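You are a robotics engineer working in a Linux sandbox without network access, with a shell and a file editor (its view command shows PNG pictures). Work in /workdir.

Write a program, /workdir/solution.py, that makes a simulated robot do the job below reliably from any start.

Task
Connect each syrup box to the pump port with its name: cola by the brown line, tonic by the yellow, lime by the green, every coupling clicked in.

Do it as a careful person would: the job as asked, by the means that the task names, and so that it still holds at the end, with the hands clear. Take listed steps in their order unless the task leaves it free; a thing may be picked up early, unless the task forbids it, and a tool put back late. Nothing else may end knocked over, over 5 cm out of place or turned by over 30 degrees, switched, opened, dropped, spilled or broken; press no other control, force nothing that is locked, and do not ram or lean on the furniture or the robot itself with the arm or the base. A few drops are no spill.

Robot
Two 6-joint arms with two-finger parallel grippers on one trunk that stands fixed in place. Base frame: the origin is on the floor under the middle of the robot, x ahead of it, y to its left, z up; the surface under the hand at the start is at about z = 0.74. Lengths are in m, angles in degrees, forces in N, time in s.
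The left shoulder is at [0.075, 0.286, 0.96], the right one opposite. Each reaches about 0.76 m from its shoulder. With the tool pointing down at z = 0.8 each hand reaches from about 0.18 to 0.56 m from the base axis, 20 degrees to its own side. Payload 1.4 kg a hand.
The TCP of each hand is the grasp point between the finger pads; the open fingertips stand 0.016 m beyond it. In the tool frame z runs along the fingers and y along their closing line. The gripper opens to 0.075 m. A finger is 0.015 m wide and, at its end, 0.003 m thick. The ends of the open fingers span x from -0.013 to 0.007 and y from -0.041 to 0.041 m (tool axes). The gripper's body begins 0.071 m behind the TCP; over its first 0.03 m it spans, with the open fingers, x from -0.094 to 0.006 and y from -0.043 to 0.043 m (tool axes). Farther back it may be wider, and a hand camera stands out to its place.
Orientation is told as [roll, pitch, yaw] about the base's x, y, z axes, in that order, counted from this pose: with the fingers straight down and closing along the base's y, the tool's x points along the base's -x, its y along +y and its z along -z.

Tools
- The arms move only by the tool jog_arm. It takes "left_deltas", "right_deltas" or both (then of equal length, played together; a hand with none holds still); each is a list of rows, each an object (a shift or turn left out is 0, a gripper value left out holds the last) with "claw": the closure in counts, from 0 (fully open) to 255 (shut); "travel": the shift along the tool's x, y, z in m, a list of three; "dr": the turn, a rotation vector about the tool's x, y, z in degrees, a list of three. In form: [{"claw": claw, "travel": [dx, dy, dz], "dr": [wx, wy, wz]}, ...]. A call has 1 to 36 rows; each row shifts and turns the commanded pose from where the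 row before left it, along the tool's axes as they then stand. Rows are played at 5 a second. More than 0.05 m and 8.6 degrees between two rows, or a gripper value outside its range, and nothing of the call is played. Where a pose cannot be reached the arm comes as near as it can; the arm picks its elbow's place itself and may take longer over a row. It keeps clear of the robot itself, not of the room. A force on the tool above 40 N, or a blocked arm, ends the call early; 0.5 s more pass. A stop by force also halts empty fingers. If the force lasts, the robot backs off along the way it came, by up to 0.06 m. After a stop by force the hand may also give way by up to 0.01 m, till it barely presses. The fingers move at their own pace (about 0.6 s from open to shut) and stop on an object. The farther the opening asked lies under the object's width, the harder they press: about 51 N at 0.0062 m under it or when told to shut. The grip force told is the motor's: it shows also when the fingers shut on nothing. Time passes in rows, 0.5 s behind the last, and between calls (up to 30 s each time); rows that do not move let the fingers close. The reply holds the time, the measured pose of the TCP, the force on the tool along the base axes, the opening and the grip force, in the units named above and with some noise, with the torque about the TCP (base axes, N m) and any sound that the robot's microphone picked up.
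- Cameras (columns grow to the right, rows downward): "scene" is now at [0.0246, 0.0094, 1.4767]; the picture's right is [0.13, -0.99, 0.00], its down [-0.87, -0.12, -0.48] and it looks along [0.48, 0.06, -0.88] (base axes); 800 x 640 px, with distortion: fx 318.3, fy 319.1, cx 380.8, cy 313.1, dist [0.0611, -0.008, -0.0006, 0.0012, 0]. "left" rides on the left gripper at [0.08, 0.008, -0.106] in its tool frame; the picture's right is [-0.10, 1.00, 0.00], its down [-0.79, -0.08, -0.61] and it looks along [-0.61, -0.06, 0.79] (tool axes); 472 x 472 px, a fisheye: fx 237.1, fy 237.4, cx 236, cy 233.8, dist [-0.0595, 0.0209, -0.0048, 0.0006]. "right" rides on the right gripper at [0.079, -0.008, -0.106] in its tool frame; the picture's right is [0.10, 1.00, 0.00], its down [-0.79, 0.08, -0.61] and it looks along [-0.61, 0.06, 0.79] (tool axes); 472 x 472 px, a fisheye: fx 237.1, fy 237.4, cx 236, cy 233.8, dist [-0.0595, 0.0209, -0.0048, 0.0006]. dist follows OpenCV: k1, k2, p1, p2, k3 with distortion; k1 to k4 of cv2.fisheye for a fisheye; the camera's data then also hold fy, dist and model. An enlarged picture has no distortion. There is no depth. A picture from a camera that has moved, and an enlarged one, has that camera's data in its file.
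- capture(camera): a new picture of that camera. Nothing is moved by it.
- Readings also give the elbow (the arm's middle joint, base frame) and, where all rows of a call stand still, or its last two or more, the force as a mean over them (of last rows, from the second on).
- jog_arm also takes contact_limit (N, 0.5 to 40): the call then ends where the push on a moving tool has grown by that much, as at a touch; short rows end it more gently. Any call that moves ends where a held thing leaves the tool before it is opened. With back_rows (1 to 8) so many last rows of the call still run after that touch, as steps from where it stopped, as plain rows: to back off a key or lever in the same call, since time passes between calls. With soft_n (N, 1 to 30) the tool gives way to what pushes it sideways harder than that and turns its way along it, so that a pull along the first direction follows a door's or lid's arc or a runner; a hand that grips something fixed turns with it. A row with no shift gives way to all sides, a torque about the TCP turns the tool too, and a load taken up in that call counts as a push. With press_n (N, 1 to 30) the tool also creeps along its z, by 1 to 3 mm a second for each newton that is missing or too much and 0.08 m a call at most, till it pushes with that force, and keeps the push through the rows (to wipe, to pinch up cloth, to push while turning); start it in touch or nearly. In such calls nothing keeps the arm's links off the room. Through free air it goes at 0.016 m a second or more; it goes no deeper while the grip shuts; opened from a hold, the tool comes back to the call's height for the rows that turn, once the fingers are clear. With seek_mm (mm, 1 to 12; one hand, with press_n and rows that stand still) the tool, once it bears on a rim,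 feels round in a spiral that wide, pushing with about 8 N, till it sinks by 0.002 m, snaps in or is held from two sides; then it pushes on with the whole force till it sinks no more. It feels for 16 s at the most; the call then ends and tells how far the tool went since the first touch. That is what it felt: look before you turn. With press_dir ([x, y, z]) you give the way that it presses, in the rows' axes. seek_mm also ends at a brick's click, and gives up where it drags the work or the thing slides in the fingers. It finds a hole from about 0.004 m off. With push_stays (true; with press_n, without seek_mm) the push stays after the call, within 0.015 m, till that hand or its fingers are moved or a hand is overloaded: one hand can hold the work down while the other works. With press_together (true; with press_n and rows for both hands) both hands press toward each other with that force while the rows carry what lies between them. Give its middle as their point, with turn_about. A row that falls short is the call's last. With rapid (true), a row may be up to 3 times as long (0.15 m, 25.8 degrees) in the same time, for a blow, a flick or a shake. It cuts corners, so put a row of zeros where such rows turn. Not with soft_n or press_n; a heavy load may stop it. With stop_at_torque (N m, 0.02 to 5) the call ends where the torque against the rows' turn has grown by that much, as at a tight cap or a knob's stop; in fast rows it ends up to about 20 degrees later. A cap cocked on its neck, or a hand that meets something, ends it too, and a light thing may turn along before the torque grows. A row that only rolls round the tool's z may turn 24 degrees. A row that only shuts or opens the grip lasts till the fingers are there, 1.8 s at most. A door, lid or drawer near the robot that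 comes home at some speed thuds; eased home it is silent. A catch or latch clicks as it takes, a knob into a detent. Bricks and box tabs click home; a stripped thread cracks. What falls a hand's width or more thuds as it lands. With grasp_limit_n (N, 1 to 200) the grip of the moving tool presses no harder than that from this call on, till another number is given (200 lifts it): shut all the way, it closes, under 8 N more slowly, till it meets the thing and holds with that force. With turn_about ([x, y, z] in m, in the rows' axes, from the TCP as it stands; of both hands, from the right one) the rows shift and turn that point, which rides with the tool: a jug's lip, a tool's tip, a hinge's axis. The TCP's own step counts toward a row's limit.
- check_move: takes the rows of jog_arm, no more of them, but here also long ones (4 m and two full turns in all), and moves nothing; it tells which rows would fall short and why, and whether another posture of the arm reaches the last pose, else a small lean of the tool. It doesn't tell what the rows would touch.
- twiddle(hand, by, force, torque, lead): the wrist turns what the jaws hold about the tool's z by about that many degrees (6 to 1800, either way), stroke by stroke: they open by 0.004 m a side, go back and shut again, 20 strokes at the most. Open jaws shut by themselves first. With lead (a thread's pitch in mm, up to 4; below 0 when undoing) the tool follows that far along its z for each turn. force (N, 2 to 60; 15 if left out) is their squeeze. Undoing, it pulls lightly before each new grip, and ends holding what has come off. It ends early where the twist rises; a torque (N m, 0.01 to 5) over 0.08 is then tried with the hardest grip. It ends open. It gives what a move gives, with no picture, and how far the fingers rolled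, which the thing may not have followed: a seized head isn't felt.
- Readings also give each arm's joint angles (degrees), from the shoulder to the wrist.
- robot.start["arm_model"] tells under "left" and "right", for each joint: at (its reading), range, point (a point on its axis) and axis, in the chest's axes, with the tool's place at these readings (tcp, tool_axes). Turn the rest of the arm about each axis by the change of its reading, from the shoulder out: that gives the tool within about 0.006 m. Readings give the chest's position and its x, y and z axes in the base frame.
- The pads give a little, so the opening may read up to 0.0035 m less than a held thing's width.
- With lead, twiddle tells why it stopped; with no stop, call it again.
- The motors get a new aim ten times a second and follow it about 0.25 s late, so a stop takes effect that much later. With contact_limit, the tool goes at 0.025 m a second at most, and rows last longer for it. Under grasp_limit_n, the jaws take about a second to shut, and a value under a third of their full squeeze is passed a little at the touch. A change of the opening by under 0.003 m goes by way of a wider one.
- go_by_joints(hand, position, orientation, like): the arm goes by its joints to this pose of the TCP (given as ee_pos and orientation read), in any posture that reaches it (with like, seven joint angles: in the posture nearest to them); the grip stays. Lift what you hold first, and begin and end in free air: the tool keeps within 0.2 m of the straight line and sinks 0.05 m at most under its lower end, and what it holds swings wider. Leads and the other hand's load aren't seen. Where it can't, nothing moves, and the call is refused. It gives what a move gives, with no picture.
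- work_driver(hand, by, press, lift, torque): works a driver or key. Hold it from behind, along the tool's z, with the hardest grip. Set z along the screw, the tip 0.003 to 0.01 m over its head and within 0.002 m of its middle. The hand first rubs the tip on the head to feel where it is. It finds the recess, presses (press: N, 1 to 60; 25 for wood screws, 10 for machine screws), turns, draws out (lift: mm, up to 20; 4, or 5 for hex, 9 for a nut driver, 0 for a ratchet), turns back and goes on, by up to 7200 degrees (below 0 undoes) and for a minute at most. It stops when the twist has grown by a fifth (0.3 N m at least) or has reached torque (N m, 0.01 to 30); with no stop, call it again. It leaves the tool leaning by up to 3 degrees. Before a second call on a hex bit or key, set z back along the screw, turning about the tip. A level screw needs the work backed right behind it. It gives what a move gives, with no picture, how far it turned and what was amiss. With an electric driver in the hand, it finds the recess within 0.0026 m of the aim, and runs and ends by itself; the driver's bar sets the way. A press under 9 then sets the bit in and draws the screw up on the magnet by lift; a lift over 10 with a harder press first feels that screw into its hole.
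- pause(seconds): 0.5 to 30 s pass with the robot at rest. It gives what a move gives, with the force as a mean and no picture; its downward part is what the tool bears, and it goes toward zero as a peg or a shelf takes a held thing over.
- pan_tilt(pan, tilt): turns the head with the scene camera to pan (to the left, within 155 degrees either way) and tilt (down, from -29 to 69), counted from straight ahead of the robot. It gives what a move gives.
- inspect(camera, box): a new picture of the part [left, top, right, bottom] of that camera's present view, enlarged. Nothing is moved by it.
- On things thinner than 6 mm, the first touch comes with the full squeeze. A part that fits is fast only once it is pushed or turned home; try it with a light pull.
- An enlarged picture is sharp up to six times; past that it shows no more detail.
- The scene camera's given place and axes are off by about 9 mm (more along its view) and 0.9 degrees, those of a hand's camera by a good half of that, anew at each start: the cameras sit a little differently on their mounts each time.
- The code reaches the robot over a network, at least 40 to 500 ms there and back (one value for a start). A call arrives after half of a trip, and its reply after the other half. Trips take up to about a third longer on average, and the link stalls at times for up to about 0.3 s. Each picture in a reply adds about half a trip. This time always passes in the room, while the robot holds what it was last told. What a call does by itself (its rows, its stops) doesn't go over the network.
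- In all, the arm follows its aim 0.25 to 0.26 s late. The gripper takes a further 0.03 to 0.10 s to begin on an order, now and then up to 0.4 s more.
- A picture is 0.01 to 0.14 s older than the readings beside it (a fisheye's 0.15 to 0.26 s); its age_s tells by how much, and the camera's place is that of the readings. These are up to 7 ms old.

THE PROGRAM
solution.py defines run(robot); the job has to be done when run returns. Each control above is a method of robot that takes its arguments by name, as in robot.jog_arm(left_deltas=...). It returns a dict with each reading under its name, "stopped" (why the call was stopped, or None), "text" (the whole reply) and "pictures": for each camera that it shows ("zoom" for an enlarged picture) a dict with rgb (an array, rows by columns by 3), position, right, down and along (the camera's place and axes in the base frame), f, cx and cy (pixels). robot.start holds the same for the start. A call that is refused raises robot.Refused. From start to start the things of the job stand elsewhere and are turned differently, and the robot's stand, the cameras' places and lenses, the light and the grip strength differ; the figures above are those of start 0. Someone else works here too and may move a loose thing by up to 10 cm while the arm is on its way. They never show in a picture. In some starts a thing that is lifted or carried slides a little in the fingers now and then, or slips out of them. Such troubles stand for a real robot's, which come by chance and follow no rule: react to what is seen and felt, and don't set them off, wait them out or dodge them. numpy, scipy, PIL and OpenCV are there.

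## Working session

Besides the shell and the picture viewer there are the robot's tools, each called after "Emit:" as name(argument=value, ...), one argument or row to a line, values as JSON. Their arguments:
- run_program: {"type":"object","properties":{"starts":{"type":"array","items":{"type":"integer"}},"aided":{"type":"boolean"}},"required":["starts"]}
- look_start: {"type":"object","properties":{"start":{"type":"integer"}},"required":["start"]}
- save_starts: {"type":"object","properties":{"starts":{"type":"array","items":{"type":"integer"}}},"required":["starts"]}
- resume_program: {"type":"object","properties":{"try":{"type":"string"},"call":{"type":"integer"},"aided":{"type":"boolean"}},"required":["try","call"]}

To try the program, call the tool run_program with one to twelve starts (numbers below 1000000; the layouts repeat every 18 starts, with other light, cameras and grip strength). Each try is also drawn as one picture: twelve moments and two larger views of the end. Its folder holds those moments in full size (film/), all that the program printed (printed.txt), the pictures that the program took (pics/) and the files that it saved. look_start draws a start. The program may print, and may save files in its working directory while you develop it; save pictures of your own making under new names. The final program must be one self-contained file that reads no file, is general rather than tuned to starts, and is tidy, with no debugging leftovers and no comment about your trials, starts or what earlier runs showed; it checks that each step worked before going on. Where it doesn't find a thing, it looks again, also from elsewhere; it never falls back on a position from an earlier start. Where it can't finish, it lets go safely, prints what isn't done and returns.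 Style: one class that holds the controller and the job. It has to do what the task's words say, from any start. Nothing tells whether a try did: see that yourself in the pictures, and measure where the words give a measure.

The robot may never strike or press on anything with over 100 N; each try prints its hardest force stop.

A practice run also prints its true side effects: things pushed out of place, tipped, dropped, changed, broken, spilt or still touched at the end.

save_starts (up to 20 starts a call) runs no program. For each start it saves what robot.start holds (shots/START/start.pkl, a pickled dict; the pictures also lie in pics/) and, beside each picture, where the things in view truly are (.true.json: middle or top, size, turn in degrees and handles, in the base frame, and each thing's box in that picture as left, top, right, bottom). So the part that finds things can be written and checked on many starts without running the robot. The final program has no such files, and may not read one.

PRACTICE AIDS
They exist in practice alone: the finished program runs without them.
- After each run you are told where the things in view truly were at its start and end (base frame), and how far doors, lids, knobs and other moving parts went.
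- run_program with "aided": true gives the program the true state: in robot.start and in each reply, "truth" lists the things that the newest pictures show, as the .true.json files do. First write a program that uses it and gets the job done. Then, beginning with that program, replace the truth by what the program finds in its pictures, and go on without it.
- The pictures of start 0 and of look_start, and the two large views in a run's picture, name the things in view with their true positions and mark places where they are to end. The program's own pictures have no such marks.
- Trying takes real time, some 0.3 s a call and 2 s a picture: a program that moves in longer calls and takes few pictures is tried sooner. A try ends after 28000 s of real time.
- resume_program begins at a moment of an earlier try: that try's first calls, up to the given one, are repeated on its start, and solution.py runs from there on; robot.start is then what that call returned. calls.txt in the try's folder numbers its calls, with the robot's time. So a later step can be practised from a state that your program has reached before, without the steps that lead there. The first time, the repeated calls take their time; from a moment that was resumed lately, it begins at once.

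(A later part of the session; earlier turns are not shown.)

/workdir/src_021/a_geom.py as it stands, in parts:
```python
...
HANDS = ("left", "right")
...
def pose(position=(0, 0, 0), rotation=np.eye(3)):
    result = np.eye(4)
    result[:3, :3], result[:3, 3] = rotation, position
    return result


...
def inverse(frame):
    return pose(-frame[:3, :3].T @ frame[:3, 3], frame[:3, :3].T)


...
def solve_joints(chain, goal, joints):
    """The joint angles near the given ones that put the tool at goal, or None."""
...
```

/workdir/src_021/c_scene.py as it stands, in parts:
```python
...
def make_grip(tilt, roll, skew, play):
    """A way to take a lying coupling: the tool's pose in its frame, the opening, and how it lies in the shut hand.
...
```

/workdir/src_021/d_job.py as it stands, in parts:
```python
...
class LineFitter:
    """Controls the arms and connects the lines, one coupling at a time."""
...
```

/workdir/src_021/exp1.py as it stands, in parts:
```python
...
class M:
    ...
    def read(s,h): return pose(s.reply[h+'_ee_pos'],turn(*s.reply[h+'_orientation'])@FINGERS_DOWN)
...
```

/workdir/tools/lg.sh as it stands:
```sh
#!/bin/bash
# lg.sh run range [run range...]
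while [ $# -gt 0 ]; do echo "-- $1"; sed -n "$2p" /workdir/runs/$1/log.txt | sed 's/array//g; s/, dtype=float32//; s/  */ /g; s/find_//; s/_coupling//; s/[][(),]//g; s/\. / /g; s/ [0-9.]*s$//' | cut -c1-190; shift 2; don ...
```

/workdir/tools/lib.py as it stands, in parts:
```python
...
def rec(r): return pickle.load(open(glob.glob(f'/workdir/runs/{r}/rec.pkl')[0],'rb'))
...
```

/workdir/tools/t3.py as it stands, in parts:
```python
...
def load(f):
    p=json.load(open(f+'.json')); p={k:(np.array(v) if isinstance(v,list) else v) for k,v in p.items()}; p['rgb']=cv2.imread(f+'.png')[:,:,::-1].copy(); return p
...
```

View /workdir/v/a.png

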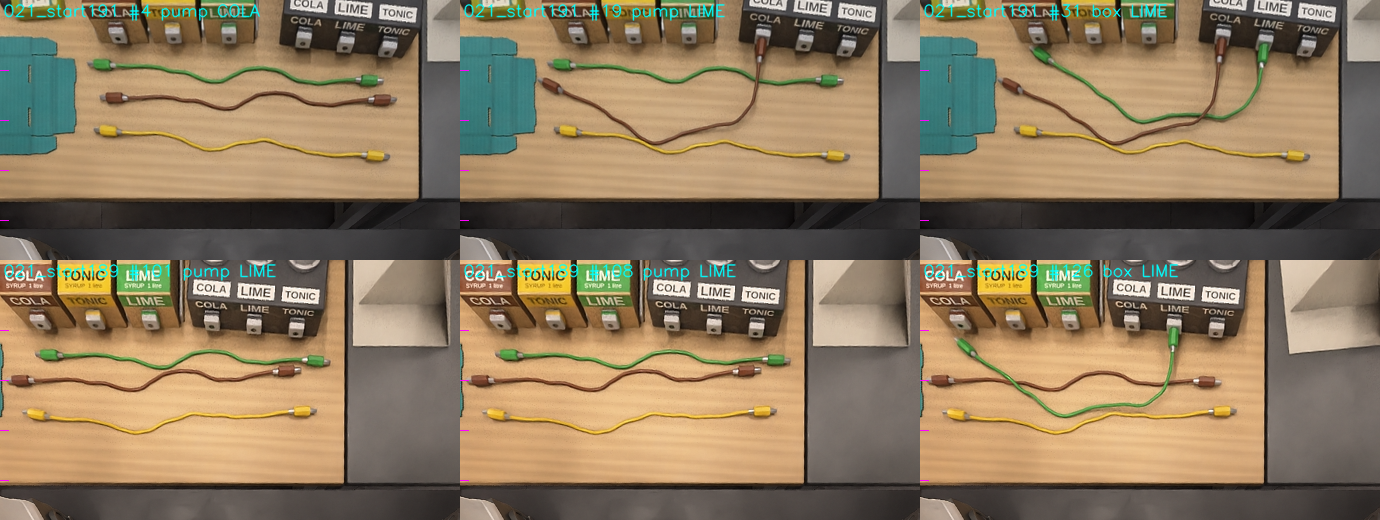

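```bash
cd /workdir && tools/lg.sh 021_start189 292,325 | cut -c1-130; cat shots/9/pics/*scene*.true.json | python3 -c "
import json,sys
d=json.load(sys.stdin)
for t in (d if isinstance(d,list) else d.get('things',d)): print({k:v for k,v in t.items() if k!='box'})" | cut -c1-200; python3 - <<'E'
import pickle,cv2,numpy as np
ims=[]
for n in (9,16,4,12):
    S=pickle.load(open(f'/workdir/shots/{n}/start.pkl','rb')); ims.append(S['pictures']['scene']['rgb'][40:480,:,::-1])
cv2.imwrite('/workdir/v/a.png',np.vstack([np.hstack(ims[:2]),np.hstack(ims[2:])]))
E
```

```text
-- 021_start189
== 'pump' 'LIME' t 506.6
 #99 ports 'bC' 0.89 0.485 0.398 'bT' 0.93 0.485 0.294 'bL' 0.91 0.485 0.189 'pC' 0.9 0.483 0.073 'pL' 0.88 0.477 -0.006
 #100 ports 'pC' 0.9 0.483 0.074 'pL' 0.88 0.477 -0.006 'pT' 0.91 0.47 -0.086
 #101 couplings 0.99 0.436 -0.128 -96 0.95 0.45 0.401 89 0.29 0.289 -0.506 -18
 grip choice left rpy  9.2 -29.7 3.4 w 0.029 True room 0 clutter 0.00 margin 59
 reach err 2.1 3.8 0.9 miss  0.2 0.1 0.2 -0.6 -0.7 -0.6 lag  0 0.1 0.1 -0.3 -0 0  t 520.4
 #102 lying 0.04 -9.2 14.9 -6.7 1  0.1 -3.6 0.62 0.87
 reach err  1.2 2.1 -0.5 miss  0.2 0 -0.1 -0.1 -0.1 0  lag  0.1 0.1 0.1 -0.4 -0.1 0  t 527.4
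 #103 lying 0.008 -0.1 -0.1 -0.1 0.6 0.4 1  0.61 0.84
 reach err  1.4 -1 2.5 miss  0 0.3 -0.2 0.5 -0 -0.1 lag  0.1 0.2 -0.1 -0.1 -0.1 -0.1 t 531.0
 #104 lying 0.008  2.3 -3.1 0.8 0.2 0.5 -0  0.54 0.72
 reach err  4.1 -3.1 16.8 miss  0.2 1.5 0.7 -1 0.5 -0  lag  0.2 1 0.3 -0.6 0.2 -0.1 t 534.2
 #105 lying 0.008  0.4 -0  -0.7 0.7 0.2 0.2 0.55 0.75
 ! 537.5 'stopped in row 3 left hand: the force on the tool passed its limit at 40 N the readings are from after the stop; the com
 SETBACK stopped in row 3 left hand: the force on the tool passed its limit at 40 N the readings are from after the stop; the comm
== 'pump' 'LIME' t 541.8
 #106 ports 'bC' 0.89 0.485 0.398 'bT' 0.92 0.485 0.294 'bL' 0.91 0.485 0.189 'pC' 0.9 0.483 0.073 'pL' 0.88 0.477 -0.006
 #107 ports 'pC' 0.9 0.483 0.074 'pL' 0.88 0.477 -0.006 'pT' 0.91 0.47 -0.086
 #108 couplings 1.01 0.439 -0.13 -90 0.94 0.448 0.4 89 0.29 0.288 -0.505 -18
 grip choice right rpy  9.2 -29.7 19.4 w 0.045 True room 6 clutter 0.00 margin 18
 #109 fingers -2.5 -2.9 2.2 -0  -0  0  0.69 0.63
 reach err -3.5 -2.9 -5.7 miss  0.4 -0.2 -0.9 0.4 0.7 0.2 lag  0 -0.1 -0.5 0.2 0 0  t 558.2
 #110 lying 0.04 -27.3 2.2 2.1 0.1 2.1 -1.2 0.63 0.88
 reach err -1 -3.5 -1.2 miss  0.1 0.4 -1 0.5 -0.4 -0.8 lag  0.1 0.1 -1 0.5 -0.2 -0.4 t 564.7
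 #111 lying 0.008  3.2 1.6 -2.9 1.2 -0.4 -0.1 0.64 0.84
 reach err -0.5 -0.1 1  miss  0.1 0.1 0.1 -0.3 0.2 0  lag  0.1 0.2 -1 0.3 -0.1 -0.4 t 568.2
 #112 lying 0.008  2.5 -1.2 0.1 0.1 -0.1 -0.1 0.62 0.82
 reach err -1.7 -1.9 2.3 miss  0.1 0.4 0 -0.9 0 0  lag  0.1 0.4 -1 -0.2 -0.1 -0.4 t 571.4
 #113 lying 0.008  2.2 0.5 0.5 0.5 -0  -0.3 0.64 0.86
 reach err -1.8 0.2 2.6 miss -0.1 0.2 0.4 -1.2 0.2 0  lag  0.1 0.4 -0.8 -0.8 0 -0.4 t 574.2
 #114 lying 0.008  0.1 0.3 0.4 -0.1 0.1 -0.1 0.65 0.84
 reach err -1.9 -0.1 1.5 miss -0.1 0.2 0.2 -0.8 0.1 0.2 lag  0.1 0.4 -0.7 -1.3 0 -0.4 t 577.2
 #115 lying 0.008  0.2 0.3 -0.3 -0.1 0  0  0.66 0.88
 grip 0.0165 49.6
{'name': 'green line', 'centre': [0.447, 0.146, 0.744], 'corners': [[0.441, -0.094, 0.749], [0.441, -0.094, 0.749], [0.453, 0.386, 0.749], [0.453, 0.386, 0.749]], 'top_z': 0.749}
{'name': 'green coupling', 'centre': [0.453, 0.412, 0.749], 'size': [0.018, 0.018, 0.056], 'yaw': 176.0, 'tilt': 90, 'foot_top_z': [0.74, 0.758]}
{'name': 'green coupling', 'centre': [0.441, -0.12, 0.749], 'size': [0.018, 0.018, 0.056], 'yaw': 176.0, 'tilt': 90, 'foot_top_z': [0.74, 0.758]}
{'name': 'brown line', 'centre': [0.387, 0.18, 0.744], 'corners': [[0.399, -0.06, 0.749], [0.399, -0.06, 0.749], [0.376, 0.42, 0.749], [0.376, 0.42, 0.749]], 'top_z': 0.749}
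{'name': 'brown coupling', 'centre': [0.375, 0.446, 0.749], 'size': [0.018, 0.018, 0.056], 'yaw': 180.0, 'tilt': 90, 'foot_top_z': [0.74, 0.758]}
{'name': 'brown coupling', 'centre': [0.4, -0.086, 0.749], 'size': [0.018, 0.018, 0.056], 'yaw': 180.0, 'tilt': 90, 'foot_top_z': [0.74, 0.758]}
{'name': 'yellow line', 'centre': [0.339, 0.169, 0.744], 'corners': [[0.341, -0.071, 0.749], [0.341, -0.071, 0.749], [0.336, 0.409, 0.749], [0.336, 0.409, 0.749]], 'top_z': 0.749}
{'name': 'yellow coupling', 'centre': [0.336, 0.435, 0.749], 'size': [0.018, 0.018, 0.056], 'yaw': 177.0, 'tilt': 90, 'foot_top_z': [0.74, 0.758]}
{'name': 'yellow coupling', 'centre': [0.341, -0.097, 0.749], 'size': [0.018, 0.018, 0.056], 'yaw': 178.0, 'tilt': 90, 'foot_top_z': [0.74, 0.758]}
{'name': 'small green bottle', 'centre': [0.265, -0.465, 0.802], 'size': [0.046, 0.046, 0.125], 'yaw': -14.0, 'tilt': 0, 'foot_top_z': [0.74, 0.865]}
{'name': 'small purple bottle', 'centre': [0.35, -0.465, 0.802], 'size': [0.046, 0.046, 0.125], 'yaw': 5.0, 'tilt': 0, 'foot_top_z': [0.74, 0.865]}
{'name': 'small blue bottle', 'centre': [0.265, -0.575, 0.802], 'size': [0.046, 0.046, 0.125], 'yaw': -7.0, 'tilt': 0, 'foot_top_z': [0.74, 0.865]}
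{'name': 'small orange bottle', 'centre': [0.35, -0.575, 0.802], 'size': [0.046, 0.046, 0.125], 'yaw': 9.0, 'tilt': 0, 'foot_top_z': [0.74, 0.865]}
{'name': 'teal takeaway box left front ear', 'centre': [0.307, 0.573, 0.741], 'handles': [[0.315, 0.555, 0.741]], 'moves': 'turns', 'axis': [-1.0, 0.0, 0.0], 'pivot': [0.306, 0.597, 0.741], 'now': 0.0
{'name': 'teal takeaway box inner wall', 'centre': [0.405, 0.529, 0.741], 'handles': [[0.405, 0.518, 0.741]], 'moves': 'turns', 'axis': [-1.0, 0.0, 0.0], 'pivot': [0.405, 0.548, 0.741], 'now': 0.0, 's
{'name': 'teal takeaway box wall top', 'centre': [0.405, 0.551, 0.741], 'moves': 'turns', 'axis': [-1.0, 0.0, 0.0], 'pivot': [0.405, 0.555, 0.741], 'now': 0.0, 'shut_open': [90.0, 0.0]}
```

View /workdir/v/a.png

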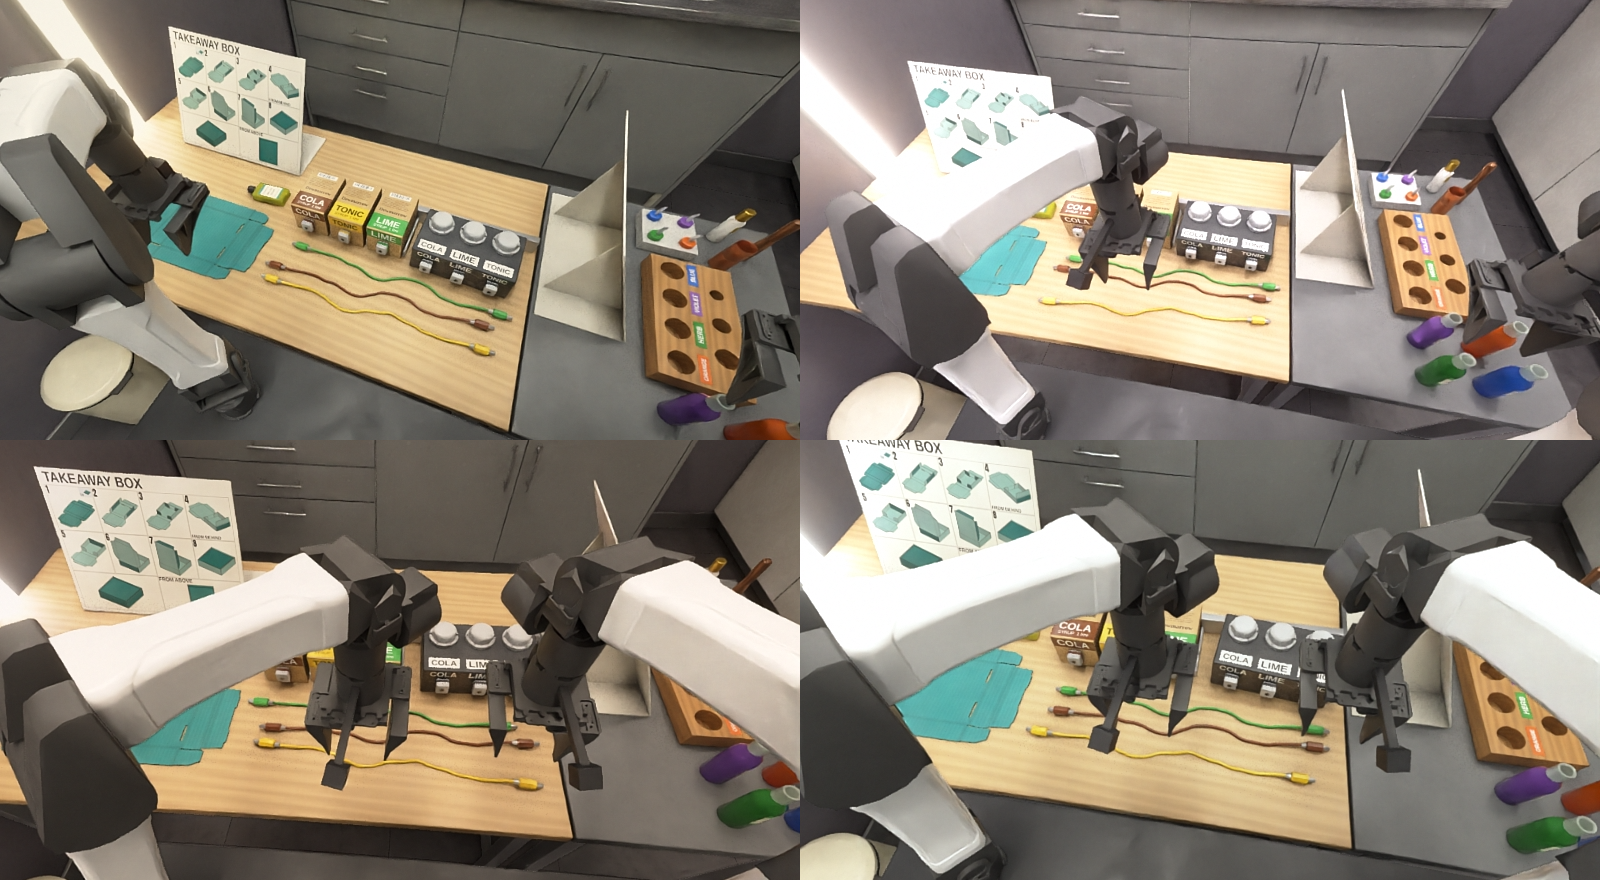

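```bash
cd /workdir && cat > tools/t28.py <<'E'
exec(open('/workdir/tools/lib.py').read())
S=pickle.load(open('/workdir/shots/0/start.pkl','rb'))
class F: start=S
m=LineFitter(F); print(np.degrees(m.arms['left'].chain.limits).round().tolist())
rows=[]
for d in sorted(glob.glob('/workdir/runs/021_*')):
    R=pickle.load(open(d+'/rec.pkl','rb')); o={}
    for x in R:
        if x['fn'] in('find_lying_coupling','find_station','find_hole'):
            a=m.arms[x['hand']]; q=solve_joints(a.chain,x['tool'],a.seed)
            if q is not None: o.setdefault((x['key'][0][0]+x['key'][1][0]+x['hand'][0],x['fn'][5]),[]).append(np.degrees(q[2]))
    ks=list(dict.fromkeys(k[0] for k in o))
    print(d[-3:],' | '.join(k+' '+'/'.join('%d'%min(o.get((k,f),[0])) for f in 'lsh') for k in ks))
g=make_grip(30,0,0,.008)
for x in (.47,.55,.58):
    for h in HANDS:
        a=m.arms[h]; out=[]
        for y in np.arange(-.25,.46,.1):
            q=solve_joints(a.chain,pose([x-.016,y,.782])@inverse(g.held),a.seed); out.append(None if q is None else int(np.degrees(q[2])))
        print(x,h,out)
E
python3 tools/t28.py; tools/lg.sh 021_start197 3,10 021_start181 3,23 | cut -c1-120
```

```text
[[-148.0, 173.0], [-88.0, 118.0], [2.0, 175.0], [-88.0, 88.0], [2.0, 178.0], [-118.0, 118.0]]
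180 pCr 107/95/112 | pLr 97/96/112 | bLl 110/91/104 | bTl 132/110/121 | pTr 128/116/129 | bCl 120/120/128
181 pCl 40/0/0 | pLr 80/73/93 | bLl 106/94/106 | bTl 129/107/113 | pTr 104/97/110 | bCl 102/112/113 | pCr 86/0/0
182 pCr 111/113/123 | pLr 104/109/124 | bLl 104/75/92 | bTl 129/101/112 | pTr 134/124/130 | bCl 130/115/127
183 pCr 100/94/108 | pLr 81/98/111 | bLl 89/81/87 | bTl 109/98/105 | pTr 116/105/115 | bCl 130/106/112
187 pCr 104/82/99 | pLr 94/95/111 | bLl 108/98/112 | bTl 131/114/125 | pTr 124/111/125 | bCl 121/120/128
189 pCl 77/104/113 | pLl 63/0/0 | pLr 93/69/91 | bLl 124/0/0 | bTl 128/115/124 | pTr 103/93/112 | bCl 112/121/122
191 pCr 89/86/96 | pLr 74/90/101 | bTl 116/95/107 | pTr 118/113/119 | bCl 107/105/114
194 pCr 91/94/104 | pLr 90/88/102 | bLl 94/71/94 | bTl 119/95/111 | pTr 120/89/99 | bCl 104/105/118
196 pCl 53/99/106 | pLr 61/36/72 | bLl 100/98/112 | bTl 125/106/116 | pTr 95/80/99 | bCl 116/106/112
197 pLr 94/105/122 | bLl 108/94/112 | bTl 133/109/123
0.47 left [None, None, 75, 100, 116, 124, 124, 116]
0.47 right [124, 116, 100, 74, None, None, None, None]
0.55 left [None, None, 42, 77, 94, 102, 102, 94]
0.55 right [102, 94, 77, 42, None, None, None, None]
0.58 left [None, None, None, 65, 84, 92, 92, 84]
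0.58 right [92, 84, 65, None, None, None, None, None]
-- 021_start197
== 'pump' 'COLA' t 5.6
 #2 ports 'bL' 0.9 0.492 0.094 'bT' 0.88 0.491 0.201 'bC' 0.9 0.49 0.307
 #3 ports 'bL' 0.9 0.492 0.094 'pT' 0.86 0.48 -0.214 'pL' 0.86 0.478 -0.133 'pC' 0.87 0.475 -0.051
 #4 couplings 0.99 0.283 -0.242 -102 0.97 0.403 0.283 78 0.23 0.309 -0.095 -131
 grip choice left rpy  0 -30 0 w 0.034 True room 126 clutter 0.04 margin 47
 #5 fingers  -3.7 -2.8 -10.6 -0  -0  -0  0.66 0.71
 SETBACK a pose was out of reach t 16.8
== 'pump' 'COLA' t 18.6
-- 021_start181
== 'pump' 'COLA' t 6.2
 #2 ports 'bL' 0.91 0.525 0.145 'bT' 0.92 0.523 0.249 'bC' 0.89 0.522 0.352 'pC' 0.93 0.521 0.016
 #3 ports 'pC' 0.92 0.521 0.016 'pL' 0.88 0.513 -0.062 'pT' 0.92 0.506 -0.141
 #4 couplings 0.83 0.406 0.368 96 0.73 0.423 -0.157 -90 0.3 0.418 -0.109 84
 grip choice left rpy  -0 -30 8 w 0.037 True room 30 clutter 0.09 margin 51
 #5 fingers  0.4 -4.1 0.8 0  -0.1 0  0.69 0.67
 reach err 4.1 3 9.5 miss  0.3 0.8 0.6 -0.8 -0.8 -0.2 lag  0 0.4 0.3 -0.4 -0 0  t 23.5
 #6 lying 0.04  2.1 16  -7.4 0.5 -1.1 -0.8 0.59 0.84
 reach err -3 3.8 -8.5 miss -0 -0.1 -1.5 0.5 -0.2 0.2 lag -0 0.4 -0.5 -0.1 -0.1 0.1 t 28.1
 #7 lying 0.008 -0.5 1.4 2.7 -0.4 1.2 0.2 0.52 0.84
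 reach err -1.4 -0.3 0.8 miss -0 0.8 -1.4 0.9 0.3 -0.1 lag -0 0.8 -1.2 0.3 0 0.1 t 30.5
 #8 lying 0.008 1.3 1.1 2.1 0.3 0.2 0.3 0.46 0.72
 reach err  1.8 -2.5 1.3 miss -0.1 -0.3 0.7 0.2 -0.3 -0.1 lag -0 0.6 -0.8 0.4 -0.1 0.1 t 32.8
 #9 lying 0.008  1  -1.6 -0  -0.1 0.2 -0.3 0.49 0.77
 reach err  1.6 -0.6 2  miss  0.1 0.1 0.2 0 -0 -0  lag -0 0.6 -0.8 0.4 -0.1 0.1 t 35.0
 #10 lying 0.008 -1  -2.2 -0.2 -0.6 0.1 -0.1 0.47 0.78
 reach err  0.2 -0.3 1.5 miss  0.1 0.2 -0.2 0.1 0.2 0  lag -0 0.6 -0.8 0.5 -0.1 0.1 t 37.3
 #11 lying 0.008 -0.1 -0.5 -0.7 -0  -0  -0  0.44 0.73
 grip 0.0168 57.9
 SETBACK a pose was out of reach t 40.4
== 'pump' 'COLA' t 45.2
```

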